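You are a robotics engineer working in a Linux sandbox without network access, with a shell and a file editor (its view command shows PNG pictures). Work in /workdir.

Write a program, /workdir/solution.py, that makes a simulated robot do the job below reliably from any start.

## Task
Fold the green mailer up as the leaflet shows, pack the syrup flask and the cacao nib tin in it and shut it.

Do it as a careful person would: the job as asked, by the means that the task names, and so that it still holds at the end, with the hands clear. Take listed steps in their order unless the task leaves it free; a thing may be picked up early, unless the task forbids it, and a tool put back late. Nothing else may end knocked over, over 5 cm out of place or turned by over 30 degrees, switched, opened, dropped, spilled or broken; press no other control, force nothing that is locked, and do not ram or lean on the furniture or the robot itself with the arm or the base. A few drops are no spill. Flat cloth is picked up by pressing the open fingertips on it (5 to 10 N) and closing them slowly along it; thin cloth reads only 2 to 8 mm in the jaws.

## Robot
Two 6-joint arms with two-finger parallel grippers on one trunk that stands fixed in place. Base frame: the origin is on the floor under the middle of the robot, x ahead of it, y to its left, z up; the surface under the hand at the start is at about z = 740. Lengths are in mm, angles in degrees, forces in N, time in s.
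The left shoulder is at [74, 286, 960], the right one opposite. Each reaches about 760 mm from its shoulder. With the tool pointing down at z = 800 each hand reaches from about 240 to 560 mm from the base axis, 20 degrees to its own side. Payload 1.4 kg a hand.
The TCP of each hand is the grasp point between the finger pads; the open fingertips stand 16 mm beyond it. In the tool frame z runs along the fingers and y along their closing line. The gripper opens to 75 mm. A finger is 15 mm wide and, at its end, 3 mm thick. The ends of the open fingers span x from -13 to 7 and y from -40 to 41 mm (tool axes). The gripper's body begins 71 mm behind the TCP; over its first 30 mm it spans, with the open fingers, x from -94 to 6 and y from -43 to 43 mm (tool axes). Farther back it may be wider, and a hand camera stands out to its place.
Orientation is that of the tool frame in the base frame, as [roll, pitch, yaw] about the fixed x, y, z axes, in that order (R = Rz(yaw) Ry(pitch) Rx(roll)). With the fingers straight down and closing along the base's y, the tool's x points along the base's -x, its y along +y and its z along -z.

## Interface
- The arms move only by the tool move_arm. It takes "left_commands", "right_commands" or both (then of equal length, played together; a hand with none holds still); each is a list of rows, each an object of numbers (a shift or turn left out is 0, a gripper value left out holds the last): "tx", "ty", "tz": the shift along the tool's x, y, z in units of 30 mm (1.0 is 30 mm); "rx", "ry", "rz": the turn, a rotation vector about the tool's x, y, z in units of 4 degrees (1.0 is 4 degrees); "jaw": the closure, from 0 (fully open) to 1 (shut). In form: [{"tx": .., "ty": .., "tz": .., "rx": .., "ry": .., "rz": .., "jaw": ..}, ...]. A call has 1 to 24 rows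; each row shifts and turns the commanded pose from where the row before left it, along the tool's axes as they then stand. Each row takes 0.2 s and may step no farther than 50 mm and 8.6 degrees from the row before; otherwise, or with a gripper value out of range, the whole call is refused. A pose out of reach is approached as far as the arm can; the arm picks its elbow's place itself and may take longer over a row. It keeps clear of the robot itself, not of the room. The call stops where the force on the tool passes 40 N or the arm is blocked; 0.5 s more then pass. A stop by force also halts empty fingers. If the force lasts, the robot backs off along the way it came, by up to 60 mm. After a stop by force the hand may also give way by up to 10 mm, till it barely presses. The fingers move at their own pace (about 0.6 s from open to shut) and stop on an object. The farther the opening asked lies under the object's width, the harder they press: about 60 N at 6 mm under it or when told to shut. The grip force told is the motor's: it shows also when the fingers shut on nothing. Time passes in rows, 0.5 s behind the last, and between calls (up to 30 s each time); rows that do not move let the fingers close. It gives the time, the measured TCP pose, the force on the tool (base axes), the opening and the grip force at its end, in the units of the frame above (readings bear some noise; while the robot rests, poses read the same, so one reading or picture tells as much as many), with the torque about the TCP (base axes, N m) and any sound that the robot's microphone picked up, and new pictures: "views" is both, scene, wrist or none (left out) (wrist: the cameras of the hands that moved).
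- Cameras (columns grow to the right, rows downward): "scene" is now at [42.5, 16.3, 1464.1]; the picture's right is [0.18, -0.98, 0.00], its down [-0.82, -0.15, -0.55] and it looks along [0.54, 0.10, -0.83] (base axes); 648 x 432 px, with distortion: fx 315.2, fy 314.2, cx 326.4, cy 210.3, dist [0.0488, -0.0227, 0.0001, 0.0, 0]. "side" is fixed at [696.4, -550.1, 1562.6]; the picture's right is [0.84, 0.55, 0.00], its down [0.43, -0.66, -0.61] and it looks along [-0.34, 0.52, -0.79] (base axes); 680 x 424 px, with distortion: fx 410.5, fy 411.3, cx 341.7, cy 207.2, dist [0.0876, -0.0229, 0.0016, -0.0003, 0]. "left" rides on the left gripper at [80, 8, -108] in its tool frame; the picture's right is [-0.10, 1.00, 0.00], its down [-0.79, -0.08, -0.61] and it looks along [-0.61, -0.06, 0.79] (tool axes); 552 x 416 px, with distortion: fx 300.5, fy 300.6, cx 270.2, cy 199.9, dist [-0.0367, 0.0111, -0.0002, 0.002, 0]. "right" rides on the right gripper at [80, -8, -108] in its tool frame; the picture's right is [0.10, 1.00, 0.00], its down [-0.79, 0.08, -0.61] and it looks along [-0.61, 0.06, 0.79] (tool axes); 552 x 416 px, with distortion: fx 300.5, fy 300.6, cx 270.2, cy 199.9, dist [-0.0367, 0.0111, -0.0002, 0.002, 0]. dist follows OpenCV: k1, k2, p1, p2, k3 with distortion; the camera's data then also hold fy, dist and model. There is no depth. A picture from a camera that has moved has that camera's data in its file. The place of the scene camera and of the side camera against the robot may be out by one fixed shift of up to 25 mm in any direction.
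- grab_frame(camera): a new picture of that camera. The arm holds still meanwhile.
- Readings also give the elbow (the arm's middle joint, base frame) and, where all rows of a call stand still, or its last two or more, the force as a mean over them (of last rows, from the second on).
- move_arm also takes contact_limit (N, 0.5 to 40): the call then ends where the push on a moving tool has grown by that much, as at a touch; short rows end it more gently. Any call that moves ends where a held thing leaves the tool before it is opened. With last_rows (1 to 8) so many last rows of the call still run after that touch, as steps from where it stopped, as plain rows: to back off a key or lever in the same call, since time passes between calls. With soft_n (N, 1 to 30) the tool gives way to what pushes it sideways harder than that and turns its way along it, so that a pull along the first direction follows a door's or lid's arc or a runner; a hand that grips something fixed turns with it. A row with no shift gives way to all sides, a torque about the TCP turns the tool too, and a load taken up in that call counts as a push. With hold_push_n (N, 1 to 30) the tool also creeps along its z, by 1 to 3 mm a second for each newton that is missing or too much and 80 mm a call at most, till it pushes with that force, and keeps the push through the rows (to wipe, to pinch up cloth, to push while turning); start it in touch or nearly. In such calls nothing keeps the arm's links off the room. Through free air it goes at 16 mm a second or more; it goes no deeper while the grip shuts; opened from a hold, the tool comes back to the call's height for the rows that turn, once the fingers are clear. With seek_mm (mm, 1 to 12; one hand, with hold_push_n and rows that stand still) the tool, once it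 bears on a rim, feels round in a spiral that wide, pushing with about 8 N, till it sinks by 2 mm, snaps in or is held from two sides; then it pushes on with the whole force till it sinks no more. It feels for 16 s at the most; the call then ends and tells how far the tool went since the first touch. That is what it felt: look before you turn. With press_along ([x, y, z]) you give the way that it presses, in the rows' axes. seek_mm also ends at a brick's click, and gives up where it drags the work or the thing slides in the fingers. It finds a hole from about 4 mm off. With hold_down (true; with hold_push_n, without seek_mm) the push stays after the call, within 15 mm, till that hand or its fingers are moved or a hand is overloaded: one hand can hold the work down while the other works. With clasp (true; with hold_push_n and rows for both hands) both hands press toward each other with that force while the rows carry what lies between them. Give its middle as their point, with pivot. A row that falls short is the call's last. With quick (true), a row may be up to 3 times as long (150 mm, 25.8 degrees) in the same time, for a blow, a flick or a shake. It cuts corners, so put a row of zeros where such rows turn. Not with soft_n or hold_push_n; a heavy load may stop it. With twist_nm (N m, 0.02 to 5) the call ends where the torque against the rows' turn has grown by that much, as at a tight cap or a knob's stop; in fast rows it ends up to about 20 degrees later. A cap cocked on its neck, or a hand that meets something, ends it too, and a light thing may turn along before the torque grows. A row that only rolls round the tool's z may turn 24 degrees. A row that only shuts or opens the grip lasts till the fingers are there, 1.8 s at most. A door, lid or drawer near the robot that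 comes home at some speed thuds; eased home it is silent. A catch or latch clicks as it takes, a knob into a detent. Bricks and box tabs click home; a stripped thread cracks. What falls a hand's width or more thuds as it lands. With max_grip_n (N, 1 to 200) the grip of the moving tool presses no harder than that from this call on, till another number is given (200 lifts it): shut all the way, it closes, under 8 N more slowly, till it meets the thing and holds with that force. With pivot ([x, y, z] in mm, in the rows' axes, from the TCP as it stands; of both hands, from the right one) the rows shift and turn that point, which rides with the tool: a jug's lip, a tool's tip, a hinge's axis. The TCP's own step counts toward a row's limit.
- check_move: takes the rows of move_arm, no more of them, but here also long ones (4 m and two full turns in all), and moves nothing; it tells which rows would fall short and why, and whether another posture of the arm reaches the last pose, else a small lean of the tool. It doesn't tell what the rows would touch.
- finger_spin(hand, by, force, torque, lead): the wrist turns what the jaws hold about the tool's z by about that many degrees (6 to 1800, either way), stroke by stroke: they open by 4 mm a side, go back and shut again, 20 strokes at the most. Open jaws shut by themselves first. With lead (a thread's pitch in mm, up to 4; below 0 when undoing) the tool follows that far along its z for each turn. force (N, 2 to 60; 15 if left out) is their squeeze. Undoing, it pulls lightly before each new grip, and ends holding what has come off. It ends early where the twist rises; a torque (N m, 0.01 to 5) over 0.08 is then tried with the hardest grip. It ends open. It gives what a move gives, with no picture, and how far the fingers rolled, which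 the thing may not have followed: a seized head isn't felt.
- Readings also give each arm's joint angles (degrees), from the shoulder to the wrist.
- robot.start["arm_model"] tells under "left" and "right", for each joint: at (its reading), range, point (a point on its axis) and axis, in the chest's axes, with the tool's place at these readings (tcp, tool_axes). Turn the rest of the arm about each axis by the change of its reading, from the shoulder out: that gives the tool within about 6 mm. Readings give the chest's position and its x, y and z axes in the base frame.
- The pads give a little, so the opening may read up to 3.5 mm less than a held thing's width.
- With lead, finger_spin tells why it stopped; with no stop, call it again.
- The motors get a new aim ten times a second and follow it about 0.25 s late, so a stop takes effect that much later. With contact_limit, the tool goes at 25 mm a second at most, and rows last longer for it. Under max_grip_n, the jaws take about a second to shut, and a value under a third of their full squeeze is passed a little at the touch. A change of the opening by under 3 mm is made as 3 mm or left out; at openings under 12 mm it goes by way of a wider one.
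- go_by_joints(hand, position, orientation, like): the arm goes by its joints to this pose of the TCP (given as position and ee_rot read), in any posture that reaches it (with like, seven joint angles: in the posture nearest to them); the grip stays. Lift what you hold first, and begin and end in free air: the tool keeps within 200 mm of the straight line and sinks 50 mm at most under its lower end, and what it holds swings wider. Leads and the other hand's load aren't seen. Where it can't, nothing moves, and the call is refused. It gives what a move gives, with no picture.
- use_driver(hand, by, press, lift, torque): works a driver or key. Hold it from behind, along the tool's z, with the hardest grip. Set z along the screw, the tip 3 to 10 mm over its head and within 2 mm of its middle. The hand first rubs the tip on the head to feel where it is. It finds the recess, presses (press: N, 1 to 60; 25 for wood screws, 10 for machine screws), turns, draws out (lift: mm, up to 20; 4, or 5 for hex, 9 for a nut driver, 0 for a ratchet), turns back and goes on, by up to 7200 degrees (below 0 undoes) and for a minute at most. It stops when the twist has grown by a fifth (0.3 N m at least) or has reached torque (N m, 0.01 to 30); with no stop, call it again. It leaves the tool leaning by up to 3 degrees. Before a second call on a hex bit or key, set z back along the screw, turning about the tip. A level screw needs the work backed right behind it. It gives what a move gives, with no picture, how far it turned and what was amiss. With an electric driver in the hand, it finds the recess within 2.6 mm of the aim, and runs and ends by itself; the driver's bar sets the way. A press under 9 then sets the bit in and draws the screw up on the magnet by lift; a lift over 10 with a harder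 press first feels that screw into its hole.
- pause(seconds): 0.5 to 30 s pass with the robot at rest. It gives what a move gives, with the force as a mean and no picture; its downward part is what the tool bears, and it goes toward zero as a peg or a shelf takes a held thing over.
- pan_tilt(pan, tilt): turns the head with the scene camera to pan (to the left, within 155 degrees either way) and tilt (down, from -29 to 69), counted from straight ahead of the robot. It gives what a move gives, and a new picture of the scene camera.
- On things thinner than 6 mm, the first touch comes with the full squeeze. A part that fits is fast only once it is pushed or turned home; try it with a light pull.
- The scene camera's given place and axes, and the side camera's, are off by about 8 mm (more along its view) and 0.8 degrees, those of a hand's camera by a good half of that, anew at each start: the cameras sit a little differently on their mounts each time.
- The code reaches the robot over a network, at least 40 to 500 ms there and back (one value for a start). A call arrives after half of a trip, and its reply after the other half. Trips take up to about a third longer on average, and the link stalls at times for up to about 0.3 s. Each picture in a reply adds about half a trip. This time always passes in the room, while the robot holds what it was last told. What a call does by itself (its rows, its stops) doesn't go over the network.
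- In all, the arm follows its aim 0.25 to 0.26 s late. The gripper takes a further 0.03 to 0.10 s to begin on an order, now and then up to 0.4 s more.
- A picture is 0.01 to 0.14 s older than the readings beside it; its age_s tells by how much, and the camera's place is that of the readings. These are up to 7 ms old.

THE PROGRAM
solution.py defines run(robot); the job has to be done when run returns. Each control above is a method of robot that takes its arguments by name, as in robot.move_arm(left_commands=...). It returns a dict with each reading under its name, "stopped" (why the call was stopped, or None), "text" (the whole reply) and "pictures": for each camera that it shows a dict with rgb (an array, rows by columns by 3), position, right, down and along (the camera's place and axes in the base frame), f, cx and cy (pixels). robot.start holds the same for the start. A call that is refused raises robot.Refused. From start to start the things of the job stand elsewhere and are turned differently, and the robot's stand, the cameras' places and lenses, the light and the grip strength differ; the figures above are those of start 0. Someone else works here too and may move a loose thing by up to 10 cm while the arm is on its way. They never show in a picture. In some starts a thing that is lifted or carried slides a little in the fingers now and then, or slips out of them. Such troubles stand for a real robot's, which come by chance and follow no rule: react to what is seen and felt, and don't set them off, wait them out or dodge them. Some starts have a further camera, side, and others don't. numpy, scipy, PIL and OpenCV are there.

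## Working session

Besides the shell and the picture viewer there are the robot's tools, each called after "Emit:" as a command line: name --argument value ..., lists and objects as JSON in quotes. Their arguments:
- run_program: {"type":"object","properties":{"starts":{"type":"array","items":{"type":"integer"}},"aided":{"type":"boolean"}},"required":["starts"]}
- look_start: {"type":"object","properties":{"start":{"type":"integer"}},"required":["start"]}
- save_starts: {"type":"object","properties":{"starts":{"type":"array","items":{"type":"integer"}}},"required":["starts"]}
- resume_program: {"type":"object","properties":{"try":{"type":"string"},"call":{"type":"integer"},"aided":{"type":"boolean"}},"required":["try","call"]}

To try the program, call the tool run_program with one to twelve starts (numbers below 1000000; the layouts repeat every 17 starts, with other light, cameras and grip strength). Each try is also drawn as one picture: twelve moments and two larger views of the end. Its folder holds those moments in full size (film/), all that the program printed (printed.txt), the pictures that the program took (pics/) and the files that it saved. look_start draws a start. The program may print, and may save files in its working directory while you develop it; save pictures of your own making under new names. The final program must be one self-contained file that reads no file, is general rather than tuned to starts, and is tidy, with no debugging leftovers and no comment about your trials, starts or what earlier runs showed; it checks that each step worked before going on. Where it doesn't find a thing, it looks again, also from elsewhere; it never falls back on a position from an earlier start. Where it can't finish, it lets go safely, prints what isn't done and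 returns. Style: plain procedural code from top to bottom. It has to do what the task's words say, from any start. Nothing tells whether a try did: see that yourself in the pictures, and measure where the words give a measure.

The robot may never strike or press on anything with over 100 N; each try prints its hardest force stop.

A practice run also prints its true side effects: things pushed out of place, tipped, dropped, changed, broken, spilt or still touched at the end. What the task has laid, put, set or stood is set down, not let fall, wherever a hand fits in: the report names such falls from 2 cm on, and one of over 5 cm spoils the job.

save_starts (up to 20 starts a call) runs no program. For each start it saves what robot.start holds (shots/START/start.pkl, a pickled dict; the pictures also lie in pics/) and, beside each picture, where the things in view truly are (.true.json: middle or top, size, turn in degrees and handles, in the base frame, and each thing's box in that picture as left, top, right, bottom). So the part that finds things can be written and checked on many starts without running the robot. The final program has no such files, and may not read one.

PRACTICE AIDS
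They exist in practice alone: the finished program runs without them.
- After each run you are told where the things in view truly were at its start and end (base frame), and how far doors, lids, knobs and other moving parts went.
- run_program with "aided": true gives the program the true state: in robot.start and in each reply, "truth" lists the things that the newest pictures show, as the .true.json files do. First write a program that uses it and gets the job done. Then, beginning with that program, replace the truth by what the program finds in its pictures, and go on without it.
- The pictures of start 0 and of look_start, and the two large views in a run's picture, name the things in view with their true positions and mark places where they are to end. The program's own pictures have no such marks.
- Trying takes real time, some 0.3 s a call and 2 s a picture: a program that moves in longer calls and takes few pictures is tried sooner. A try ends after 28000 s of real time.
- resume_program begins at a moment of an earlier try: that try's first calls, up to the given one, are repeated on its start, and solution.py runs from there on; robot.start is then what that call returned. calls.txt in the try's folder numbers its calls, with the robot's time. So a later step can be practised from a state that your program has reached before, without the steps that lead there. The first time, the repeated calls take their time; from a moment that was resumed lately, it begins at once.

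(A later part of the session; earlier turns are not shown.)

```bash
cd /workdir; cat e14.py; echo ------; cat e16.py | sed -n '/^def main/,$p'; echo ------; sed -n '/^def main/,$p' e17.py; echo -----; sed -n '/^def K/,$p' e18.py | sed -n '1,4p;/^def main/,$p'
```

```text
def F(**k): S['folds'].update(k)
def holder(b,x=25,lean=22):
    s=side(b); Rb=ori(b,90,lean,8)
    return lambda z,F=0,N=0: at((-s*x-s*z*.15,6,z),Rb,(s*N,0,-F))
def hold(b,**k):
    H=holder(b,**k); go(gap=46,**{b:[H(130),H(40)]}); go('hold',step=15,**{b:[H(9),H(5,20)]})
def unhold(b,**k):
    H=holder(b,**k); go(**{b:[H(8),H(130)]})
def sweep(a,t):
    s=-side(a); wall='bw' if t>0 else 'fw'; ear=('r' if s>0 else 'l')+wall[0]+'e'; R=rot(2,-s*14)@ori(a,-66,43) if t>0 else ori(a,-78,43)
    def E(e,f,F):
        f={wall:f,ear:e}; n=panel(ear,f)[1][:,2]
        return at(on(ear,f,(s*128,t*83,-3)),R,F*n)
    go(gap=0,**{a:[at((s*185,t*95,60),R),at((s*165,t*103,27),R),at((s*128,t*103,27),R)]})
    F(**{wall:84,ear:45}); go('e45',step=12,**{a:[E(0,76,1),E(20,84,3.5),E(45,84,3.7)]})
    F(**{wall:78,ear:135}); near('e135',a,[E(70,82,3.7),E(95,80,3.7),E(115,80,3.7),E(135,80,3.7)],step=12,mask=(1,0,0),tol=4); snap('side')
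    F(**{wall:68,ear:70}); go('out',step=20,**{a:[E(110,82,2),E(80,82,0),at((s*150,t*30,45),R)]})
def door(a):
    b=other(a); s=-side(a); w='r' if s>0 else 'l'; n=(w+'ow',w+'wt',w+'iw'); gap=40
    def P(R,x,z,N=0,T=0,gap=40): return at((s*x,-5,z),R,(-s*N,0,T),finger(R,(s,0,-.5),gap,5))
    R1=pad(a,12,5,10); R2=pad(a,30,5,10); R3=pad(a,55,5,10)
    go(gap=gap,**{a:[at((s*200,0,70),ori(a,-70,35)),P(R1,245,60)]})
    go('down',step=20,**{a:[P(R1,243,14),P(R1,243,0,0,-2.5)]}); z0=local(here(a))[0][2]
    go('lift',step=4,**{a:[P(R1,236,z0,2,-2.5),P(R1,236,z0,3.5,-2.5),P(R1,236,z0,3,0),P(R1,235,z0+16,3,1)]})
    go('off',step=12,**{a:[P(R1,235,z0+16),P(R1,250,z0+18),P(R2,246,z0+10),P(R2,244,z0+1,0,-2.5)]})
    go('scoop',step=6,**{a:[P(R2,236,z0+1,3.5,-2.5),P(R3,235,z0+2,3.5,-2),P(R3,215,z0+2,2.5,-1)]})
    def D(angle,r,lean,F):
        c,n_=np.cos(np.radians(angle)),np.sin(np.radians(angle))
        return P(rot(0,angle/8)@pad(a,lean),93.2+r*c+1.4*n_,1.4+r*n_-1.4*c,F*n_,F*c,75)
    go('raise',step=12,gap=75,gradual=True,**{a:D(20,85,60,1)})
    F(**{n[0]:60}); go('raise',step=12,**{a:[D(35,72,60,2),D(60,64,60,3)]})
    F(**{n[0]:100}); near('over',a,[D(90,60,60,3.5),D(102,60,60,3.5)],step=12,mask=(1,0,0)); snap('side')
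    F(**{n[0]:48}); go('back',step=20,**{a:[D(80,62,60,2),D(55,66,62,0),D(35,76,66,0)]})
def rails(b):
    s=-side(b); R=ori(b,-90,45); P=lambda z,F=0: at((s*66,0,z),R,(0,0,-F),(-5,0,0))
    go(gap=75,**{b:[at((s*60,0,140),ori(b,0,30,10)),P(115),P(90)]}); snap('side')
    go('touch',step=8,**{b:[P(76),P(72,10)]})
    F(fw=90,bw=90); go('rails',step=2,gap=30,gradual=True,**{b:P(62,15)}); snap('side',b)
def W(a,lean,x,z,N=0,T=0,gap=58):
    s=-side(a); R=rot(0,20)@pad(a,lean); return at((s*x,-14,z),R,(-s*N,0,-T),finger(R,(s,0,-.5),gap))
def wrap(a):
    b=other(a); s=-side(a); w='r' if s>0 else 'l'; n=(w+'ow',w+'wt',w+'iw')
    def G(*f): S['folds'].update(zip(n,f)); F(**{w+'fe':90,w+'be':90})
    G(75,0,0); go('w1',step=15,gap=58,**{a:[W(a,66,150,45),W(a,62,118,50,1.5)]})
    G(90,25,10); near('w2',a,W(a,55,98,52,4,1),step=12,mask=(1,0,1)); snap('side')
    G(90,65,15); go('w3',step=12,**{a:W(a,25,98,56,2,3)}); snap('side')
    G(90,90,30); go('w4',step=12,**{a:W(a,0,98,55,0,4)}); snap('side',b); mark('w4')
    G(90,90,60); go('w5',step=6,gap=44,gradual=True,**{a:W(a,0,97,35,0,4,44)}); snap('side',b)
    G(90,90,80); go('w6',step=3,gap=22,gradual=True,**{a:W(a,0,96,24,0,2,22)}); mark('w6')
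    go('w7',gap=0,max_grip_n=20,rest=6,**{a:W(a,0,96,22,0,1,10)}); snap('side',b); log(angles()); mark('w7')
    go('w8',gap=0,max_grip_n=200,rest=6,**{a:W(a,0,96,22,0,1,10)}); snap('side',b); log(angles())
    go('open',gap=50,rest=3,**{a:W(a,0,96,22,0,0,10)}); snap('side',b); log(angles())
def main(robot):
    restore(robot,ST); S['folds']=dict(fw=70,bw=56); true_box((368,8,-90))
    go(left=at((-200,30,130),ori('left',-60,30)))
    hold('right'); sweep('left',1); sweep('left',-1); snap('scene'); mark('lears')
    if not dry() and min(A('lfe','lbe'))<50: return
    unhold('right'); go(right=at((200,30,130),ori('right',-60,30)),left=[at((-150,0,140),ori('left',0,20))]); true_box((368,8,-90))
    hold('left'); sweep('right',-1); sweep('right',1); snap('scene'); mark('rears')
    door('right'); snap('scene'); mark('rdoor')
    unhold('left'); rails('left'); mark('rails')
    if not dry() and min(A('fw','bw'))<78: return
    wrap('right')
------
def main(robot):
    restore(robot,ST); S['folds'].update(fw=57,bw=46,lbe=69,lfe=74,rbe=56,rfe=78); true_box((368,8,-90)); a='right'; b='left'
    g=S['aim'][b]._replace(push=np.zeros(6)); H=holder(b,46,18,6)
    go('hold',step=20,gap=30,left=[g._replace(p=g.p+[0,0,4]),g._replace(p=g.p+[0,0,70]),H(75),H(10),H(3,18)]); D=lambda *k:door_spot(a,*k)
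    F(row=90); go('door',step=15,gap=75,right=[D(60,64,50,1),D(90,62,40,2.5)])
    F(row=122,rfe=130,rbe=130); near('over',a,D(122,62,30,3.5),step=12,mask=(1,0,0)); snap('side')
    F(row=63,rfe=78,rbe=78); go('back',step=20,right=[D(90,64,40,2),D(60,68,50,0),D(45,76,55,0),D(45,175,55,0)])
    unhold(b,46,18,6); go(left=[at((-150,0,120),ori(b,0,35)),at((-190,30,90),ori(b,-60,43))],right=[at((150,0,190),ori(a,30,30)),at((60,-10,160),ori(a,0,12,18))]); true_box((368,8,-90))
    hold(a,38,12); overfold(b,1); overfold(b,-1); snap('scene'); mark('lears')
    go(left=at((-110,-20,100),ori(b,-88,45))); raise_wall(b,1); raise_wall(b,-1); true_box((368,8,-90)); log(angles()); mark('raised')
    rails(b); snap('scene'); log(angles()); mark('rails')
    if not dry() and min(x or 90 for x in A('fw','bw'))<76: return
    unhold(a,38,12); go(right=[W(a,20,130,170),W(a,45,200,160),W(a,60,220,90),W(a,66,200,50)]); snap('scene'); log(angles()); mark('ready')
    wrap(a)
------
def main(robot):
    restore(robot,ST); S['folds'].update(fw=86,bw=86,rwt=90,riw=90); a='right'; b='left'; true_box((368,8,-90))
    go(right=[W(a,0,104,105,0,0,50),at((150,-10,125),ori(a,-30,35))]); seat(a); snap('scene',b); log(angles()); mark('seated')
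    K=lambda z,T=0: at((90,-8,z),rot(0,19)@pad(a,0),(0,0,-T))
    go(gap=44,right=[at((150,-10,125),ori(a,-30,35)),K(110),K(36)]); go('pinch',gap=0,rest=3,right=K(36)); go('hold',right=K(36,14))
    R=ori(b,-90,47); P=lambda x,z,F=0,N=0: at((-x,0,z),R,(N,0,-F),(-5,0,0))
    go('ears in',step=6,left=[P(72,62,6,2),P(56,64,4,2)]); go('free',left=[P(60,95)]); snap('scene',b); log(angles())
    F(lbe=80,lfe=84); scoop(b); D=lambda *k:door_spot(b,*k)
    go('raise',step=12,gap=75,gradual=True,left=D(20,85,60,1))
    F(low=60,lbe=88,lfe=88); go('raise',step=12,left=[D(35,72,60,2),D(60,64,60,2.5)])
    F(low=85); go('raise',step=12,left=[D(85,60,58,2.5)]); snap('side')
    F(low=44); go('back',step=20,left=[D(60,66,58,1),D(40,76,60,0),D(35,170,60,0)]); go(gap=20,left=W(b,66,235,32,gap=20)); snap('scene'); log(angles()); mark('ldoor')
    wrap(b); go(left=at((-150,-10,125),ori(b,-30,35))); seat(b); go(gap=44,rest=2,right=K(36)); go(right=[K(110),park(a)],left=[at((-150,-10,125),ori(b,-30,35)),park(b)]); true_box((368,8,-90)); snap('side'); log(angles()); mark('box')
    if not dry() and (ang('liw') or 90)<70: return
    pack(b,'syrup flask',(363,335,62),CARD); pack(a,'cacao nib tin',(369,-333,85),CARD+22); true_box((368,8,-90)); mark('packed')
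    wings(); true_box((368,8,-90)); go(left=swing(b,park(b))); lid(a)
    go(right=park(a)); snap('side','scene'); log(angles())
-----
def K(a,z,T=0,lean=0,N=0): s=-side(a); return at((s*90,-8,z),rot(0,19)@pad(a,lean),(s*N,0,-T))
def slide(a,z,lean):
    g=S['aim'][a]._replace(push=vec(0,0,-18,0,0,0)); go('down',step=8,**{a:g}); log('   ',tab(a))
    for n in (13,9,6):
def main(robot):
    restore(robot,ST); S['folds'].update(fw=86,bw=86,rwt=90,riw=90); a='right'; b='left'; true_box((368,8,-90))
    ok=slide(a,34,-3); mark('slid')
    go('grip',gap=0,max_grip_n=200,rest=3,right=K(a,30,12)); log('   ',tab(a))
    wrap(b); ok2=slide(b,24,0); mark('slid2')
    go('open',gap=30,max_grip_n=200,rest=2,left=K(b,15,0)); log('   ',tab(b))
    go('open',gap=30,max_grip_n=200,rest=2,right=K(a,25,0)); log('   ',tab(a))
    if not ok2: return
    go(left=[K(b,105),at((-150,-10,125),ori(b,-30,35))],right=[K(a,105),at((150,-10,125),ori(a,-30,35))]); true_box((368,8,-90))
    seat(b); log('   ',tab(b)); go(left=[at((-150,-10,125),ori(b,-30,35)),park(b)]); seat(a); log('   ',tab(a)); go(right=[at((150,-10,125),ori(a,-30,35)),park(a)])
    true_box((368,8,-90)); snap('side'); log(angles()); mark('box')
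    if not dry() and min(ang('liw') or 90,ang('riw') or 90)<80: return
    pack(b,'syrup flask',(363,335,62),CARD); pack(a,'cacao nib tin',(369,-333,85),CARD+22); true_box((368,8,-90)); mark('packed')
    wings(); true_box((368,8,-90)); go(left=swing(b,park(b))); lid(a)
    go(right=park(a)); snap('side','scene'); log(angles())
```

```bash
cd /workdir; sed -n '/^def slide/,/^def main/p' e18.py | head -12; sed -n '/^def main/,$p' e15.py; sed -n '385,420p' runs/008_start1/solution.py; for r in 026 027 030; do echo == $r; cut -c1-210 runs/${r}_start1/out.txt | grep -v MARK | head -24; done
```

```text
def slide(a,z,lean):
    g=S['aim'][a]._replace(push=vec(0,0,-18,0,0,0)); go('down',step=8,**{a:g}); log('   ',tab(a))
    for n in (13,9,6):
        go('ease %d'%n,gap=0,max_grip_n=n,rest=4,**{a:g}); log('   ',tab(a),S['reply'][a+'_grasp_force'])
        if not dry() and (ang(a[0]+'wt') or 0)>76: break
    return dry() or (ang(a[0]+'wt') or 0)>73
def main(robot):
def main(robot):
    restore(robot,ST); S['folds'].update(fw=57,bw=46,lbe=69,lfe=74,rbe=56,rfe=78); true_box((368,8,-90))
    unhold('left'); go(left=[at((-110,0,130),ori('left',0,30,10)),at((-100,20,110),ori('left',-88,47))],right=[W('right',62,230,60),W('right',45,210,170),at((150,0,170),ori('right',30,30))])
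    hold('right',lean=12,x=35); raise_wall('left',1); raise_wall('left',-1); snap('scene'); mark('raised')
    rails('left'); snap('scene'); log(angles()); mark('rails')
    if not dry() and min(x or 90 for x in A('fw','bw'))<78: return
    unhold('right',lean=12,x=35); go(right=[at((110,-20,170),ori('right',60,25,15)),W('right',40,190,160),W('right',60,230,90),W('right',66,200,45)]); snap('scene'); log(angles()); mark('ready')
    wrap('right')
def park(h): return vec(280,330*side(h),940),DOWN
def ori(h,yaw=0,out=0,back=0):
    """box-frame orientation: yaw from camera-to-the-front, leaning to own side by out and to the front by back"""
    s=side(h); return rv([back,-s*out,0])@rot(2,90-s*yaw)@DOWN
def dev_calibrate(robot):
    begin(robot)
    S['mount']={h:compose(invert(reading(h)),camera_pose(robot.start['pictures'][h])) for h in HANDS}
    move_both(park('left'),park('right')); snap('scene')
    guess=truth_place(S['reply']); S['place']=guess
    views={h:[] for h in HANDS}; tips={h:[] for h in HANDS}
    for h in HANDS:
        s=side(h)
        for p,o,gap in [((-s*40,-10,110),(0,10,0),75),((-s*10,-20,80),(45,25,0),0),((-s*50,40,80),(90,20,10),0),((s*10,30,100),(90,15,25),0),((-s*30,-40,70),(30,0,0),0),((-s*90,0,70),(100,0,0),0)]:
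            pose=W(p,ori(h,*o)); log(h,ik(h,pose))
            move(h,pose,gap=gap,rest=1,views='wrist'); r=S['reply']
            tips[h]+=fingertips(h,r)
            f=fit_flat(r['pictures'][h],local(compose(tip(h),mount(h,S['arm'][h]))))
            if f: f['q']=ik(h,reading(h))[0]; views[h].append(f)
            log('  ',f and f['count'],[t[1] for t in tips[h][-2:]])
        move(h,park(h))
    log('cal',calibrate(views,tips,robot.start['pictures'],guess,vec(.3,.3,.1)),S['place'],S['arm'])
def run(robot):
    dev_calibrate(robot); snap('scene'); mark('cal')
    for h in HANDS:
        s=side(h)
        for p,o in [((-s*50,0),(0,10,0)),((-s*130,-150),(90,0,0)),((-s*30,0),(90,30,0))]:
            R=ori(h,*o)
            move(h,W((*p,40),R)); 
            for z in (10,6,3,0,-3,-6,-10):
                move(h,W((*p,z),R),rest=2); show('touch',h)
            move(h,W((*p,60),R))
        move(h,park(h))
== 026
down t 49.7 | l [-1.2  1.2  5.8] lag [ 1.2 -1.2 -0.8] F [-0.4 -0.2 13.8] o 66 | r [244.7  -7.2   0.9] lag [-1.7  2.2 -0.9] F [2.1 0.9 6.5] o 40 | box(377,31,741,-87,t0)
lift t 52.1 | r [236.4  -9.2  12.5] lag [-1.4  4.2  2.4] F [ 3.4  1.2 -0.7] o 40 | box(377,31,741,-87,t0) row=3 rwt=2
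     [2.7, 1.6, 1.4]
off t 54.8 | r [246.8  -7.6   1.5] lag [-2.8  2.6  0.4] F [ 0.6 -1.   5.3] o 40 | box(377,31,741,-87,t0)
     [0.2, 1.1, 1.2]
scoop t 57.8 | r [216.   -6.    2.7] lag [-1.   1.   0.2] F [2.2 0.2 0.6] o 40 | box(377,31,741,-87,t0) riw=2 row=5 rwt=2
     [4.6, 2.4, 2.1]
raise t 59.4 | r [203.6  11.3  28.5] lag [-2.8 -1.3  2.6] F [ 1.3  0.7 -1.5] o 40 | box(377,31,741,-87,t0) riw=5 row=11 rwt=6
     [11.4, 6.1, 5.4]
pinch t 61.0 | r [201.2  10.7  31.4] lag [-0.4 -0.7 -0.3] F [-1.  -0.1  0.1] o 2 | box(377,31,741,-87,t0) riw=8 row=11 rwt=8
     [11.1, 7.8, 8.4]
G [206.5  10.7   1.5]
leave t 64.7 | l [-69.9 -99.8 339.1] lag [-1.1 -0.8 -0.9] F [-1.1  1.5 -1.3] o 75 | box(377,31,742,-87,t0) riw=8 row=11 rwt=8
roll t 68.2 | r [203.3  11.8  15.2] lag [ 1.5 -1.   3.2] F [-0.7  1.9  0.1] o 2 | box(340,31,940,-103,t47) bw=4 row=6
    want [358.1  28.  960.9] box(340,31,940,-103,t47) bw=4 row=6
reach t 71.5 | l [-40.8 -50.8   3.3] lag [ 5.8  6.3 -1.9] F [-1.6 -3.8  0.5] o 75 | box(380,2,898,-111,t45) bw=10 row=6
shut t 73.7 | l [-43.3 -49.3   1.5] lag [ 8.3  4.8 -0.1] F [-1.1 -2.5 -0.3] o 0 | box(401,-4,916,-119,t43) bw=6 riw=5 row=9 rwt=5
open t 75.3 | r [205.8  15.9  17.3] lag [-1.  -5.2  1.1] F [1.3 0.8 0.7] o 40 | box(392,1,839,-115,t26) riw=2 row=9 rwt=3
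away t 79.4 | r [409.7  59.8  33.8] lag [0.4 0.1 1.4] F [ 0.9 -0.  -1.2] o 40 | box(382,-7,742,-117,t0) row=3
lower t 83.8 | l [-43.8  63.6 -26.9] lag [ 8.8 -7.1 26.9] F [-2.   0.4 -1.5] o 0 | box(382,-7,742,-117,t0) row=3
     [-0.2, None, None, 0.0]
press t 85.2 | l [-53.5  75.5 -33.2] lag [ 18.5 -19.   33.2] F [-1.6 -0.5 -2.3] o 0 | box(382,-7,742,-117,t0) row=3
     [-0.2, None, None, 0.0]
over t 86.8 | l [-40.3  78.8   8.9] lag [  5.3 -22.3  -8.9] F [-3.1  2.6 -2.9] o 0 | box(382,-7,742,-117,t0) row=3
== 027
roll t 69.6 | r [206.4  14.    7.6] lag [-0.4 -3.6  3.8] F [-1.5  0.6 -1.3] o 2 | box(344,33,946,-97,t47) bw=3 row=4
    want [349.1  34.5 960.9] box(344,33,946,-97,t47) bw=3 row=4
reach t 72.8 | l [-34.6 -46.1   4.3] lag [-0.4  1.6 -2.9] F [ 0.1 -0.7  0.6] o 75 | box(344,33,946,-97,t47) bw=3 row=4
shut t 75.1 | l [-35.4 -44.3   0.7] lag [ 0.4 -0.2  0.7] F [-0.2  0.1 -0.8] o 2 | box(356,32,957,-100,t47) riw=2 row=3
open t 76.7 | r [206.4  12.9   9.2] lag [-0.4 -2.4  2.2] F [-0.6  0.7 -0.7] o 40 | box(356,32,957,-100,t47) row=3
away t 80.9 | r [420.7  19.  -11.4] lag [-0.5 -0.8  0.3] F [0.4 0.4 1.1] o 40 | box(356,32,957,-100,t47) row=3
lower t 85.2 | l [-34.2  60.7 -12.9] lag [-0.8 -4.2 12.9] F [-0.5 -1.2 -1.2] o 2 | box(321,0,812,-90,t76) bw=64 fw=6 l=11 row=2
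     [63.9, 10.8, None, 6.5]
press t 86.6 | l [-33.3  47.1  -8.8] lag [-1.7  9.4  8.8] F [ -0.5 -15.2  -2. ] o 2 | box(328,0,798,-90,t85) bw=85 fw=6 row=2
     [85.1, 0.4, None, 6.0]
over t 88.2 | l [-33.1  45.5   0.5] lag [-1.9 11.  -0.5] F [ -0.5 -12.9  -2.3] o 2 | box(351,0,796,-90,t107) bw=107 row=2
     [107.0, 0.4, None, -0.8]
back t 90.7 | l [-32.2  45.2   2.4] lag [-2.8 11.3 -2.4] F [-1.1 -4.8 -1. ] o 2 | box(332,0,798,-90,t88) bw=88 row=2
     [88.3, 0.4, None, -1.1]
open t 92.9 | l [-33.1  44.1   2.6] lag [-1.9 12.4 -2.6] F [0.2 0.2 0.3] o 50 | box(350,1,795,-91,t67) bw=67 row=2
     box(350,1,795,-91,t67) bw=67 row=2
== 030
lower t 86.3 | l [-31.9  59.4  -3.7] lag [-3.1 -2.9  3.7] F [-3.   0.9  1.4] o 2 | box(369,-16,847,-43,t65) bw=41 fw=6 l=13 row=3
press t 88.3 | l [-32.6  55.7 -11.7] lag [-2.4  0.8 11.7] F [ 5.2 -9.3 -0.1] o 2 | box(378,-3,799,-42,t87) bw=86 fw=6 row=2
over t 91.2 | l [-33.1  54.3   7.7] lag [-1.9  2.2 -7.7] F [ -4.3  -6.1 -10.2] o 2 | box(411,34,782,-42,t140) bw=137 fw=-7 l=3
back t 95.0 | l [-35.3  53.8  -3. ] lag [0.3 2.7 3. ] F [-3.5  0.3  1.4] o 2 | box(356,-25,788,-42,t55) bw=57 fw=2 row=2
open t 96.2 | l [-33.4  54.2  -1.3] lag [-1.6  2.3  1.3] F [ 0.1  0.2 -0.6] o 10 | box(357,-24,789,-42,t57) bw=56 row=2
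out t 99.2 | l [-34.8 -86.3  -0. ] lag [-0.2 -2.2  1.4] F [ 3.3 -0.7 -1.8] o 10 | box(357,-24,789,-42,t56) bw=56 row=2
shut t 100.8 | l [-35.2 -85.7   0.5] lag [ 0.2 -2.8  0.9] F [ 0.9 -0.3 -0.9] o 2 | box(356,-24,789,-42,t56) bw=56 row=2
down t 103.7 | l [-37.4 -69.4  -6.2] lag [ 2.4 12.9  7.6] F [ 1.3 -1.3  3.9] o 2 | box(396,35,741,-43,t0) bw=56 fw=87 row=2
over t 105.9 | l [-42.7 -62.3  -5.3] lag [7.7 5.8 6.7] F [-0.4 -1.3  5.4] o 2 | box(402,48,741,-43,t0) bw=56 fw=136 rfe=-3 row=2
turn t 110.2 | l [-38.8 -63.1  -5. ] lag [3.8 6.6 6.4] F [0.4 1.4 0.4] o 2 | box(368,7,742,-89,t0) bw=56 fw=81 row=2
open t 111.6 | l [-36.5 -58.8  -2.4] lag [1.5 2.3 3.8] F [ 0.2 -1.2 -0.2] o 75 | box(368,8,741,-90,t0) bw=56 fw=71 row=2
away t 115.9 | l [-329.6  -94.1  198.3] lag [-0.4 -0.9  1.7] F [ 0.7 -2.3 -1.5] o 75 | box(368,8,741,-90,t0) row=2
box(368,8,741,-90,t0) row=2
```

```bash
cd /workdir; for r in 035 037 038 040; do echo == $r; cut -c1-200 runs/${r}_start1/out.txt | grep -v MARK | sed 's/  */ /g' | head -34; done
```

```text
== 035
hold t 127.8 | r [21.3 9.3 10.1] lag [ 4.5 -3.3 -5.1] F [ 0.1 2.9 21.7] o 46 | box(368,8,741,-90,t0) bw=56 fw=71 row=2
e45 t 132.6 | l [-114.4 22. 29.6] lag [-5.6 13.7 0.7] F [-0.9 0.8 -1.5] o 0 | box(368,8,741,-89,t0) bw=77 fw=71 lbe=66 row=2
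e135 t 135.1 l [-62.4 43.9 42.9] bias [0. 0. 0.] F [-0.6 -1.9 1.7] o0 | box(368,8,741,-90,t0) bw=54 fw=71 lbe=132 row=2
out t 137.7 | l [-149.3 27.2 42.3] lag [-0.7 2.8 2.7] F [ 0.9 -0. -0.5] o 0 | box(368,8,741,-90,t0) bw=54 fw=71 lbe=69 row=2
e45 t 142.6 | l [-118.1 -28.2 33.8] lag [-1.9 -7.5 -3.6] F [-0.9 -1.2 0.6] o 0 | box(368,8,741,-90,t0) bw=54 fw=86 lbe=69 lfe=56 row=2
e135 t 145.2 l [-62.3 -44.9 34.8] bias [0. 0. 0.] F [-1.3 -0.7 0.1] o0 | box(368,8,741,-90,t0) bw=54 fw=60 lbe=69 lfe=140 row=2
out t 147.9 | l [-149.2 -32. 42.7] lag [-0.8 2. 2.3] F [ 0.1 -0.9 0.2] o 0 | box(368,8,741,-90,t0) bw=54 fw=60 lbe=69 lfe=74 row=2
hold t 164.0 | l [-27.8 4.1 6.1] lag [ 2. 1.9 -1.1] F [ 0.1 3. 22.3] o 46 | box(368,8,741,-89,t0) bw=54 fw=60 lbe=69 lfe=74 row=2
e45 t 169.1 | r [119.2 -30.6 32.4] lag [ 0.8 -5. -2.2] F [ 1. -3.6 1.8] o 0 | box(368,8,741,-89,t0) bw=54 fw=91 lbe=69 lfe=74 rfe=49 row=2
e135 t 172.6 r [ 64.2 -42.4 35.6] bias [ 4.3 -0. 0. ] F [-0.9 1.1 -0.4] o0 | box(368,8,741,-89,t0) bw=54 fw=57 lbe=69 lfe=74 rfe=144 row=2
out t 175.2 | r [149.2 -32.3 43. ] lag [0.8 2.3 2. ] F [-0.5 -0.6 -1.3] o 0 | box(368,8,741,-89,t0) bw=54 fw=57 lbe=69 lfe=74 rfe=78 row=2
e45 t 180.1 | r [115.2 18. 28.9] lag [ 4.7 17.7 1.3] F [ 1. 2.3 -2.6] o 0 | box(368,8,741,-90,t0) bw=70 fw=57 lbe=69 lfe=74 rbe=45 rfe=78 row=2
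e135 t 183.5 r [65.2 46.9 43.4] bias [ 4.1 -0. 0. ] F [ 0.1 -0.2 0.6] o0 | box(368,8,741,-89,t0) bw=56 fw=57 lbe=69 lfe=74 rbe=23 rfe=78 row=2
out t 186.2 | r [149.2 24.3 41.8] lag [0.8 5.7 3.2] F [ 0.4 1.5 -1.7] o 0 | box(368,8,741,-89,t0) bw=56 fw=57 lbe=69 lfe=74 rbe=23 rfe=78 row=2
down t 191.4 | r [243.5 -5.7 0.8] lag [-0.5 0.7 -0.8] F [ 1.1 -2. 8.2] o 40 | box(368,8,741,-89,t0) bw=56 fw=57 lbe=69 lfe=74 rbe=23 rfe=78 row=2
lift t 194.1 | r [234.9 -9.1 14.5] lag [0.1 4.1 2.3] F [ 2.4 -0.7 -0.8] o 40 | box(368,8,741,-90,t0) bw=56 fw=57 lbe=69 lfe=74 rbe=23 rfe=78 row=7
off t 196.7 | r [247.1 -6.5 1.8] lag [-3.1 1.5 0.1] F [ 1.3 -0.9 4.8] o 40 | box(368,8,741,-90,t0) bw=56 fw=57 lbe=69 lfe=74 rbe=23 rfe=78 row=5
scoop t 199.7 | r [213.8 -6.2 2.6] lag [1.2 1.2 0.2] F [ 7.1 -1.5 6.9] o 40 | box(368,8,741,-90,t0) bw=56 fw=57 lbe=69 lfe=74 rbe=23 rfe=78 row=6
raise t 201.5 | r [176.5 -9.7 26.2] lag [-3. 4.7 2.9] F [ 1. 0.5 -1.2] o 75 | box(367,8,741,-90,t0) bw=56 fw=57 lbe=69 lfe=74 rbe=26 rfe=78 riw=5 row=17 rwt=6
raise t 203.5 | r [123.4 -4.1 59. ] lag [ 3. -0.9 -2.9] F [ 3.1 1.7 -1.1] o 75 | box(367,8,741,-90,t0) bw=39 fw=57 lbe=69 lfe=74 rbe=69 rfe=78 row=65
over t 205.3 r [82.3 -1.5 61.9] bias [0. 0. 0.] F [4.5 2.3 1.2] o75 | box(367,8,741,-90,t0) bw=40 fw=57 lbe=69 lfe=74 rbe=104 rfe=112 riw=-7 row=101 rwt=-7
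back t 207.7 | r [155.6 -8.9 43.8] lag [0.6 3.9 0. ] F [-1.5 -2.3 1.7] o 75 | box(367,8,741,-90,t0) bw=46 fw=57 lbe=69 lfe=74 rbe=56 rfe=78 row=48
touch t 220.3 | l [-72.1 1.1 65.5] lag [ 6.1 -1.1 6.5] F [-2.6 1.1 11.4] o 75 | box(367,8,742,-90,t0) bw=46 fw=60 lbe=69 lfe=69 rbe=56 rfe=78 row=48
rails t 222.1 | l [-100.6 -28.7 6. ] lag [34.6 28.7 56. ] F [-0.2 0.5 0.4] o 30 | box(341,-9,742,-90,t0) fw=73 lbe=54 lfe=48 rbe=56 rfe=78 row=46
== 037
hold t 216.4 | l [-49.4 -8.1 2.8] lag [3. 4.7 0.2] F [-1.1 0.4 17.6] o 29 | box(368,8,741,-90,t0) bw=46 fw=57 lbe=69 lfe=74 rbe=55 rfe=78 row=47
door t 218.9 | r [94.9 -8.6 60.8] lag [-0.3 3.6 2.6] F [ 2.3 -1.5 -0.7] o 75 | box(368,8,741,-90,t0) bw=46 fw=57 lbe=69 lfe=74 rbe=92 rfe=92 row=92
over t 222.3 r [63.5 -9.3 51.2] bias [-12.6 -0. 0. ] F [ 6. -1.5 3.5] o75 | box(368,8,741,-90,t0) bw=38 fw=44 lbe=69 lfe=74 rbe=146 rfe=158 row=123
back t 226.2 | r [215.8 -8.6 119.8] lag [2.2 3.6 4.3] F [-0.1 -0.5 -0.4] o 75 | box(368,8,741,-90,t0) bw=46 fw=55 lbe=69 lfe=74 rbe=79 rfe=88 row=64
hold t 237.3 | r [32.3 -3.4 7.6] lag [ 6. -0.1 -4.6] F [-1.5 1.1 19.2] o 30 | box(368,7,741,-90,t0) bw=46 fw=55 lbe=69 lfe=74 rbe=79 rfe=88 row=64
over t 241.7 l [-60.2 60.8 33.9] bias [0. 0. 0.] F [-0.6 -3.2 1.6] o0 | box(368,7,741,-90,t0) bw=41 fw=55 lbe=148 lfe=74 rbe=79 rfe=88 row=64
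out t 244.3 | l [-139.4 38.5 41.5] lag [-0.6 1.5 3.5] F [ 1. 0.4 -0.2] o 0 | box(368,7,741,-90,t0) bw=48 fw=55 lbe=78 lfe=74 rbe=79 rfe=88 row=64
over t 248.7 l [-59.7 -61.1 31.9] bias [0. 0. 0.] F [-1. 1.4 0.8] o0 | box(368,7,741,-90,t0) bw=48 fw=53 lbe=78 lfe=158 rbe=79 rfe=88 row=64
out t 251.3 | l [-138.2 -41.1 46.6] lag [-1.8 1.1 -1.6] F [ 1. -1.4 1.1] o 0 | box(368,7,741,-90,t0) bw=48 fw=55 lbe=78 lfe=84 rbe=79 rfe=88 row=64
on t 256.3 | l [-74. 54.4 72. ] lag [ 0. -0.4 -2. ] F [-0.3 0.4 4.3] o 24 | box(368,7,741,-90,t0) bw=46 fw=55 lbe=79 lfe=84 rbe=79 rfe=88 row=64
wall t 258.1 | l [-75.1 12.9 60.9] lag [ 1.1 13.1 5.1] F [-0.3 -0.4 3.7] o 24 | box(368,7,741,-90,t0) bw=82 fw=55 lbe=77 lfe=84 rbe=82 rfe=88 row=60
left t 259.7 | l [-75.4 10.3 89.7] lag [0.2 2.6 3.2] F [-1.3 2. -1.6] o 24 | box(368,7,741,-90,t0) bw=66 fw=55 lbe=77 lfe=84 rbe=79 rfe=88 row=60
on t 262.8 | l [-76.7 -51.3 71. ] lag [ 2.7 -2.7 -1. ] F [-0.1 -0.7 5.8] o 24 | box(368,7,741,-90,t0) bw=66 fw=57 lbe=77 lfe=86 rbe=79 rfe=88 row=60
wall t 264.6 | l [-75.5 -20.9 64.1] lag [ 1.5 -5.1 1.9] F [-0.1 -0.2 3.1] o 24 | box(368,7,741,-90,t0) bw=66 fw=82 lbe=77 lfe=88 rbe=79 rfe=88 row=60
left t 266.2 | l [-75.1 -22.3 94.4] lag [-0.4 1.3 1.7] F [ 0.1 -0.2 -0.5] o 24 | box(368,7,741,-90,t0) bw=66 fw=71 lbe=77 lfe=84 rbe=79 rfe=88 row=60
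box(368,7,741,-90,t0) bw=66 fw=71 lbe=77 lfe=84 rbe=79 rfe=88 row=60
over t 268.6 l [-71.6 1.4 83.1] bias [0. 0. 0.] F [ 0.5 -0.8 -0.2] o75 | box(368,7,741,-90,t0) bw=66 fw=71 lbe=77 lfe=84 rbe=79 rfe=88 row=60
touch t 270.6 | l [-73.3 1.7 68.3] lag [ 1.3 -1.7 -0.3] F [-1.1 0.3 9.9] o 75 | box(368,7,741,-90,t0) bw=64 fw=73 lbe=77 lfe=84 rbe=79 rfe=88 row=60
rails t 272.7 | l [-74.2 1.2 64.5] lag [ 2.2 -1.2 1.5] F [-0.2 0.3 13.8] o 50 | box(368,7,741,-90,t0) bw=76 fw=79 lbe=75 lfe=82 rbe=79 rfe=88 row=59
rails t 274.1 | l [-76.2 1.6 58.9] lag [ 4.2 -1.6 3.1] F [-1.4 -0.5 18.1] o 30 | box(368,7,741,-90,t0) bw=85 fw=85 lbe=72 lfe=81 rbe=84 rfe=88 row=59
box(368,7,741,-90,t0) bw=85 fw=85 lbe=72 lfe=81 rbe=84 rfe=88 row=59
box(368,7,742,-90,t0) bw=85 fw=85 lbe=72 lfe=80 rfe=88 row=59
w1 t 283.2 | r [123.6 -12.1 50.7] lag [ 1.4 -1.9 -0.7] F [ 0.4 1.6 -0.8] o 58 | box(368,7,742,-90,t0) bw=85 lbe=72 lfe=80 rbe=90 rfe=90 row=90
w2 t 284.6 r [ 98. -16. 53.5] bias [0. 0. 0.] F [3.4 0.2 0.1] o58 | box(368,8,745,-90,t2) bw=85 lbe=72 lfe=81 low=2 rbe=96 rfe=96 riw=11 row=91 rwt=44
w3 t 286.8 | r [ 96.8 -24. 50.2] lag [ 1.2 10. 5.8] F [ 1.5 -0.9 0.9] o 58 | box(368,8,741,-90,t0) bw=86 fw=85 lbe=68 lfe=77 rbe=91 rfe=92 riw=10 row=90 rwt=80
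w4 t 288.9 | r [100.3 -26.6 47.8] lag [-2.3 12.6 7.2] F [ 2. -2.9 2. ] o 58 | box(368,8,741,-90,t0) bw=86 fw=85 lbe=68 lfe=77 rbe=90 rfe=90 riw=23 row=90 rwt=97
w5 t 291.3 | r [ 93.8 -19.2 33.2] lag [3.2 5.2 1.8] F [-0.4 -0.2 2.6] o 45 | box(368,7,741,-90,t0) bw=86 fw=85 lbe=68 lfe=77 rbe=90 rfe=90 riw=42 row=90 rwt=97
w6 t 293.8 | r [ 92.6 -17.4 28.4] lag [ 3.4 3.4 -4.4] F [ 1.5 -2.2 7.8] o 24 | box(368,7,741,-90,t0) bw=86 fw=85 lbe=68 lfe=77 rbe=90 rfe=90 riw=69 row=90 rwt=93
w7 t 296.0 | r [ 89.1 -18.5 27.6] lag [ 6.9 4.5 -5.6] F [ 0.7 -3. 6.4] o 21 | box(368,7,741,-90,t0) bw=86 fw=85 lbe=68 lfe=77 rbe=89 rfe=89 riw=78 row=89 rwt=87
box(368,7,741,-90,t0) bw=86 fw=85 lbe=68 lfe=77 rbe=89 rfe=89 riw=78 row=90 rwt=87
w8 t 299.5 | r [ 94.4 -19. 27.2] lag [ 1.6 5. -5.2] F [-0.6 -0.1 7.8] o 8 | box(368,8,741,-90,t0) bw=86 fw=85 lbe=68 lfe=77 rbe=90 rfe=90 riw=110 row=90 rwt=70
box(368,8,741,-90,t0) bw=86 fw=85 lbe=68 lfe=77 rbe=90 rfe=90 riw=110 row=90 rwt=70
open t 301.9 | r [ 96.3 -15.2 24.3] lag [-0.3 1.2 -2.3] F [ 0.8 -0.5 1.3] o 50 | box(368,8,742,-90,t0) bw=86 fw=85 lbe=68 lfe=77 rbe=90 rfe=90 riw=109 row=90 rwt=69
box(368,8,742,-90,t0) bw=86 fw=85 lbe=68 lfe=77 rbe=90 rfe=90 riw=109 row=90 rwt=69
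== 038
seat t 312.5 | r [63.8 3.5 75.5] lag [ 2.2 -6.5 -3.5] F [-0.7 2.3 25.8] o 0 | box(368,8,741,-90,t0) fw=85 lbe=68 lfe=77 rbe=90 rfe=90 riw=108 row=90 rwt=70
seated t 314.5 | r [65.7 -2.8 98.1] lag [ 0.3 -0.2 1.9] F [-1. 0.3 -1.3] o 0 | box(368,8,742,-90,t0) lbe=68 lfe=77 rbe=90 rfe=90 riw=109 row=90 rwt=70
box(368,8,742,-90,t0) lbe=68 lfe=77 rbe=90 rfe=90 riw=109 row=90 rwt=70
pinch t 322.2 | r [90.1 -3.2 38.4] lag [-0.1 -4.8 -2.4] F [0.7 0.5 1.2] o 8 | box(368,8,742,-90,t0) fw=85 lbe=68 lfe=77 rbe=90 rfe=90 riw=112 row=90 rwt=68
hold t 323.4 | r [84.6 2.5 40.6] lag [ 5.4 -10.5 -4.6] F [-0.4 3.8 17.1] o 8 | box(368,8,741,-90,t0) fw=85 lbe=68 lfe=77 rbe=90 rfe=90 riw=113 row=90 rwt=67
ears in t 325.6 | l [-56.3 -0.8 62. ] lag [0.3 0.8 2. ] F [-0.8 0.5 2.8] o 30 | box(368,8,741,-90,t0) bw=85 fw=84 lbe=78 lfe=97 rbe=90 rfe=90 riw=113 row=90 rwt=67
free t 326.8 | l [-60.7 -1. 92. ] lag [0.7 1. 3. ] F [-0.2 2.3 -0.7] o 30 | box(368,8,741,-90,t0) bw=85 fw=84 lbe=78 lfe=84 rbe=90 rfe=90 riw=113 row=90 rwt=67
box(368,8,741,-90,t0) bw=85 fw=84 lbe=78 lfe=84 rbe=90 rfe=90 riw=113 row=90 rwt=67
down t 332.9 | l [-242.9 -6.6 0.4] lag [-0.1 1.6 -0.4] F [-0.5 0. 7.7] o 39 | box(368,8,742,-90,t0) bw=85 fw=84 lbe=78 rbe=90 rfe=90 riw=113 row=90 rwt=67
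lift t 335.5 | l [-234.2 -7.2 14.7] lag [-0.8 2.2 1.6] F [-2.9 0. -0.2] o 40 | box(368,8,742,-90,t0) bw=85 fw=84 lbe=78 liw=2 low=4 lwt=2 rbe=90 rfe=90 riw=113 row=90 rwt=67
off t 337.9 | l [-245.9 -5.3 0.7] lag [1.9 0.3 0.7] F [-2.7 -0.5 6.8] o 39 | box(368,8,742,-90,t0) bw=85 fw=84 rbe=90 rfe=90 riw=113 row=90 rwt=67
scoop t 340.8 | l [-210.9 -6.1 4.6] lag [-4.1 1.1 -2.3] F [0.1 0.3 0. ] o 40 | box(368,7,742,-90,t0) bw=85 fw=84 lbe=78 liw=3 low=6 lwt=3 rbe=90 rfe=90 riw=113 row=90 rwt=67
raise t 342.5 | l [-176.4 -6.4 29.1] lag [2.8 1.4 0.1] F [-1.1 -0.7 -0.5] o 75 | box(368,7,742,-90,t0) fw=84 lbe=78 lfe=84 liw=6 low=16 lwt=7 rbe=90 rfe=90 riw=113 row=90 rwt=67
raise t 344.6 | l [-123.7 -4.4 58.3] lag [-2.7 -0.6 -2.2] F [-3. -0.8 -1.5] o 75 | box(368,7,742,-90,t0) fw=84 lbe=85 lfe=84 low=62 rbe=90 rfe=90 riw=113 row=90 rwt=67
raise t 346.0 | l [-96.1 -4.5 65. ] lag [-3.7 -0.5 -3.9] F [-1.9 1.3 -1.2] o 75 | box(368,7,742,-90,t0) fw=84 lbe=89 lfe=89 low=87 rbe=90 rfe=90 riw=113 row=90 rwt=67
back t 349.1 | l [-232.1 -6.3 99.4] lag [-1.2 1.3 -1.6] F [ 1.8 -2.6 0.8] o 75 | box(368,7,742,-90,t0) bw=85 fw=84 rbe=90 rfe=90 riw=113 row=90 rwt=67
box(368,7,742,-90,t0) bw=85 fw=84 low=41 rbe=90 rfe=90 riw=113 row=90 rwt=67
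w1 t 353.7 | l [-123.3 -13.8 52.3] lag [-1.7 -0.2 -2.3] F [-1.5 -0.3 0.5] o 58 | box(368,7,742,-90,t0) fw=84 lbe=89 lfe=89 liw=2 low=87 lwt=3 rbe=90 rfe=90 riw=113 row=90 rwt=67
w2 t 356.1 l [-96.8 -17.8 54.3] bias [2.7 0. 2.7] F [-3.1 1.8 0.5] o58 | box(368,7,742,-90,t0) fw=84 lbe=93 lfe=92 liw=10 low=91 lwt=41 rbe=90 rfe=90 riw=113 row=90 rwt=67
w4 t 358.5 | l [-99.7 -25.2 49.4] lag [ 1.7 11.2 5.6] F [-1.4 -2.8 1.9] o 58 | box(368,7,741,-90,t0) fw=84 lbe=90 lfe=90 liw=27 low=90 lwt=91 rbe=90 rfe=90 riw=113 row=90 rwt=67
w6 t 361.4 | l [-93.9 -18.7 30.1] lag [-2.1 4.7 -6.1] F [ 0.6 -1.1 7.8] o 22 | box(368,7,741,-90,t0) fw=84 lbe=90 lfe=90 liw=73 low=90 lwt=90 rbe=90 rfe=90 riw=113 row=90 rwt=67
w8 t 363.7 | l [-93.7 -19.2 29.7] lag [-2.3 5.2 -7.7] F [ 0.9 -1.7 7.8] o 9 | box(369,6,741,-90,t0) fw=84 lbe=90 lfe=90 liw=112 low=90 lwt=68 rbe=90 rfe=90 riw=113 row=90 rwt=67
open t 364.9 | l [-91.3 -15.6 26.5] lag [-4.7 1.6 -4.5] F [-0.7 -1. 1.8] o 41 | box(369,6,741,-90,t0) fw=84 lbe=89 lfe=89 liw=90 low=88 lwt=70 rbe=90 rfe=90 riw=113 row=90 rwt=67
box(369,6,741,-90,t0) fw=84 lbe=82 lfe=84 liw=60 low=51 lwt=51 rbe=90 rfe=90 riw=113 row=90 rwt=67
seat t 375.1 | l [-64.2 -3. 74.5] lag [-1.8 -0. -2.5] F [ 3.7 0.7 23.5] o 0 | box(369,6,741,-90,t0) fw=84 lbe=87 lfe=88 liw=79 low=52 lwt=39 rbe=90 rfe=90 riw=113 row=90 rwt=67
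seated t 376.9 | l [-64.1 -5.2 98. ] lag [-1.9 2.2 2. ] F [ 0.1 0.3 -1. ] o 0 | box(369,6,742,-90,t0) fw=84 lbe=82 lfe=84 liw=60 low=51 lwt=47 rbe=90 rfe=90 riw=113 row=90 rwt=67
box(367,-3,741,-89,t0) lbe=78 lfe=84 liw=59 low=51 lwt=47 rbe=88 rfe=88 riw=65 row=85 rwt=52
== 040
down t 352.5 | r [84.5 2. 40.4] lag [ 4.5 -10. -4.4] F [-0.8 1.7 18.1] o 8 | box(368,7,742,-90,t0) bw=85 fw=84 lfe=84 low=41 rfe=90 riw=113 row=90 rwt=67
 ([90.1, 67.1, 112.9], 'x 87.0 z 3.4')
ease 13 t 354.4 | r [84.1 0.2 39.3] lag [ 4.9 -8.2 -3.3] F [-0.8 2.4 16.7] o 9 | box(368,7,742,-90,t0) bw=84 fw=82 riw=108 rwt=72
 ([89.9, 71.9, 108.2], 'x 87.0 z 2.9') 16.4
ease 9 t 356.2 | r [83.8 0.4 39. ] lag [ 5.2 -8.4 -3. ] F [-1.2 2.5 15.9] o 9 | box(368,7,742,-90,t0) bw=83 fw=83 riw=103 rwt=77
 ([89.7, 76.9, 103.3], 'x 86.9 z 2.4') 13.1
grip t 357.8 | r [85. 0.2 38.2] lag [ 5. -8.2 -8.2] F [ 0.2 -0.5 15.7] o 9 | box(368,7,742,-90,t0) rwt=78
 ([89.7, 77.6, 102.7], 'x 87.0 z 2.3')
w1 t 360.6 | l [-123.5 -14.7 51.7] lag [-1.5 0.7 -1.7] F [-2.1 1.1 -1.3] o 58 | box(368,7,742,-90,t0) lbe=89 lfe=89 liw=2 low=88 lwt=2
w2 t 362.0 l [-100.3 -17.2 51.8] bias [0. 0. 0.] F [-3.7 -0.4 1.5] o58 | box(368,7,742,-90,t0) lbe=106 lfe=105 liw=12 low=92 lwt=39 riw=102
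w4 t 364.4 | l [-99. -26.2 49.8] lag [ 1. 12.2 5.2] F [-0.9 -1.1 2.2] o 58 | box(368,7,741,-90,t0) lbe=95 lfe=95 liw=34 low=91 lwt=84 riw=103
w6 t 367.4 | l [-94.5 -18.1 13.9] lag [-1.5 4.1 -0.9] F [1.8 1.4 1. ] o 35 | box(368,7,741,-90,t0) lbe=92 lfe=92 liw=73 low=90
w7 t 370.3 l [-96.4 -16.5 11.9] bias [0. 7.6 0.1] F [-0.5 -2.3 1.2] o35 | box(368,7,742,-90,t0) lbe=89 lfe=89 liw=74 low=89
 ([88.9, 84.4, 73.9], 'x 60.9 z 7.0')
w8 t 372.3 | l [-90.1 -14.3 12.1] lag [-0.9 8. 1. ] F [0.4 0.1 1.7] o 8 | box(369,6,741,-90,t0) lbe=90 lfe=90 liw=111 low=90 lwt=69
 ([90.0, 68.8, 111.2], 'x 87.0 z 3.2')
down t 374.2 | l [-87.2 -13.3 10.8] lag [-3.8 6.9 2.3] F [ 1.4 1.3 16.5] o 8 | box(369,6,741,-90,t0)
 ([90.0, 68.8, 111.2], 'x 87.0 z 3.2')
ease 13 t 376.0 | l [-87.6 -13.1 10.6] lag [-3.4 6.7 2.5] F [ 1. 0.9 17. ] o 9 | box(369,6,741,-90,t0) liw=109 lwt=71
 ([89.9, 70.8, 109.3], 'x 87.0 z 3.0') 16.3
ease 9 t 377.8 | l [-87.7 -13.1 10.3] lag [-3.3 6.7 2.8] F [ 1.2 0.2 14. ] o 9 | box(369,6,741,-90,t0) liw=106 lwt=74
 ([89.8, 74.1, 106.1], 'x 87.0 z 2.7') 13.1
ease 6 t 379.6 | l [-88. -13.7 7.2] lag [-3. 7.3 5.9] F [ 1.6 1.2 10.9] o 9 | box(369,6,741,-90,t0) liw=101 lwt=79
 ([89.7, 79.2, 101.1], 'x 87.0 z 2.1') 7.8
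open t 381.4 | l [-91.5 -10.3 11.7] lag [1.5 2.3 3.3] F [ 0.5 0.4 -0.3] o 30 | box(369,6,742,-90,t0) liw=100
 ([89.6, 78.9, 100.4], 'x 85.8 z 2.1')
open t 383.0 | r [89.8 -4.5 27.8] lag [ 0.2 -3.5 -2.8] F [-0.1 -0.4 0.1] o 29 | box(369,6,741,-90,t0) riw=102 rwt=77
 ([90.0, 77.4, 101.9], 'x 85.8 z 2.3')
seat t 392.6 | l [-68.5 -7.3 69.5] lag [2.5 4.3 2.5] F [ 1.2 -0.5 25. ] o 0 | box(369,6,742,-90,t0) bw=87 fw=87 liw=88 lwt=93 rwt=78 heard: click, click
seated t 394.6 | l [-67.5 -5.2 98. ] lag [1.5 2.2 2. ] F [ 1.4 -1.9 -0.3] o 0 | box(369,6,741,-90,t0) lwt=92
 ([89.6, 91.7, 87.8], 'x 85.9 z 0.7')
seat t 404.9 | r [65.1 4.3 74. ] lag [ 0.9 -7.3 -2. ] F [-1.8 2.1 23.9] o 0 | box(368,6,742,-90,t0) bw=89 fw=89 riw=87 rwt=93 heard: click, click
seated t 406.9 | r [64.8 -2.3 98. ] lag [ 1.2 -0.7 2. ] F [ 0.3 -0.1 -0.8] o 0 | box(368,5,741,-90,t0) rwt=92
 ([89.6, 92.1, 87.3], 'x 85.8 z 0.6')
```

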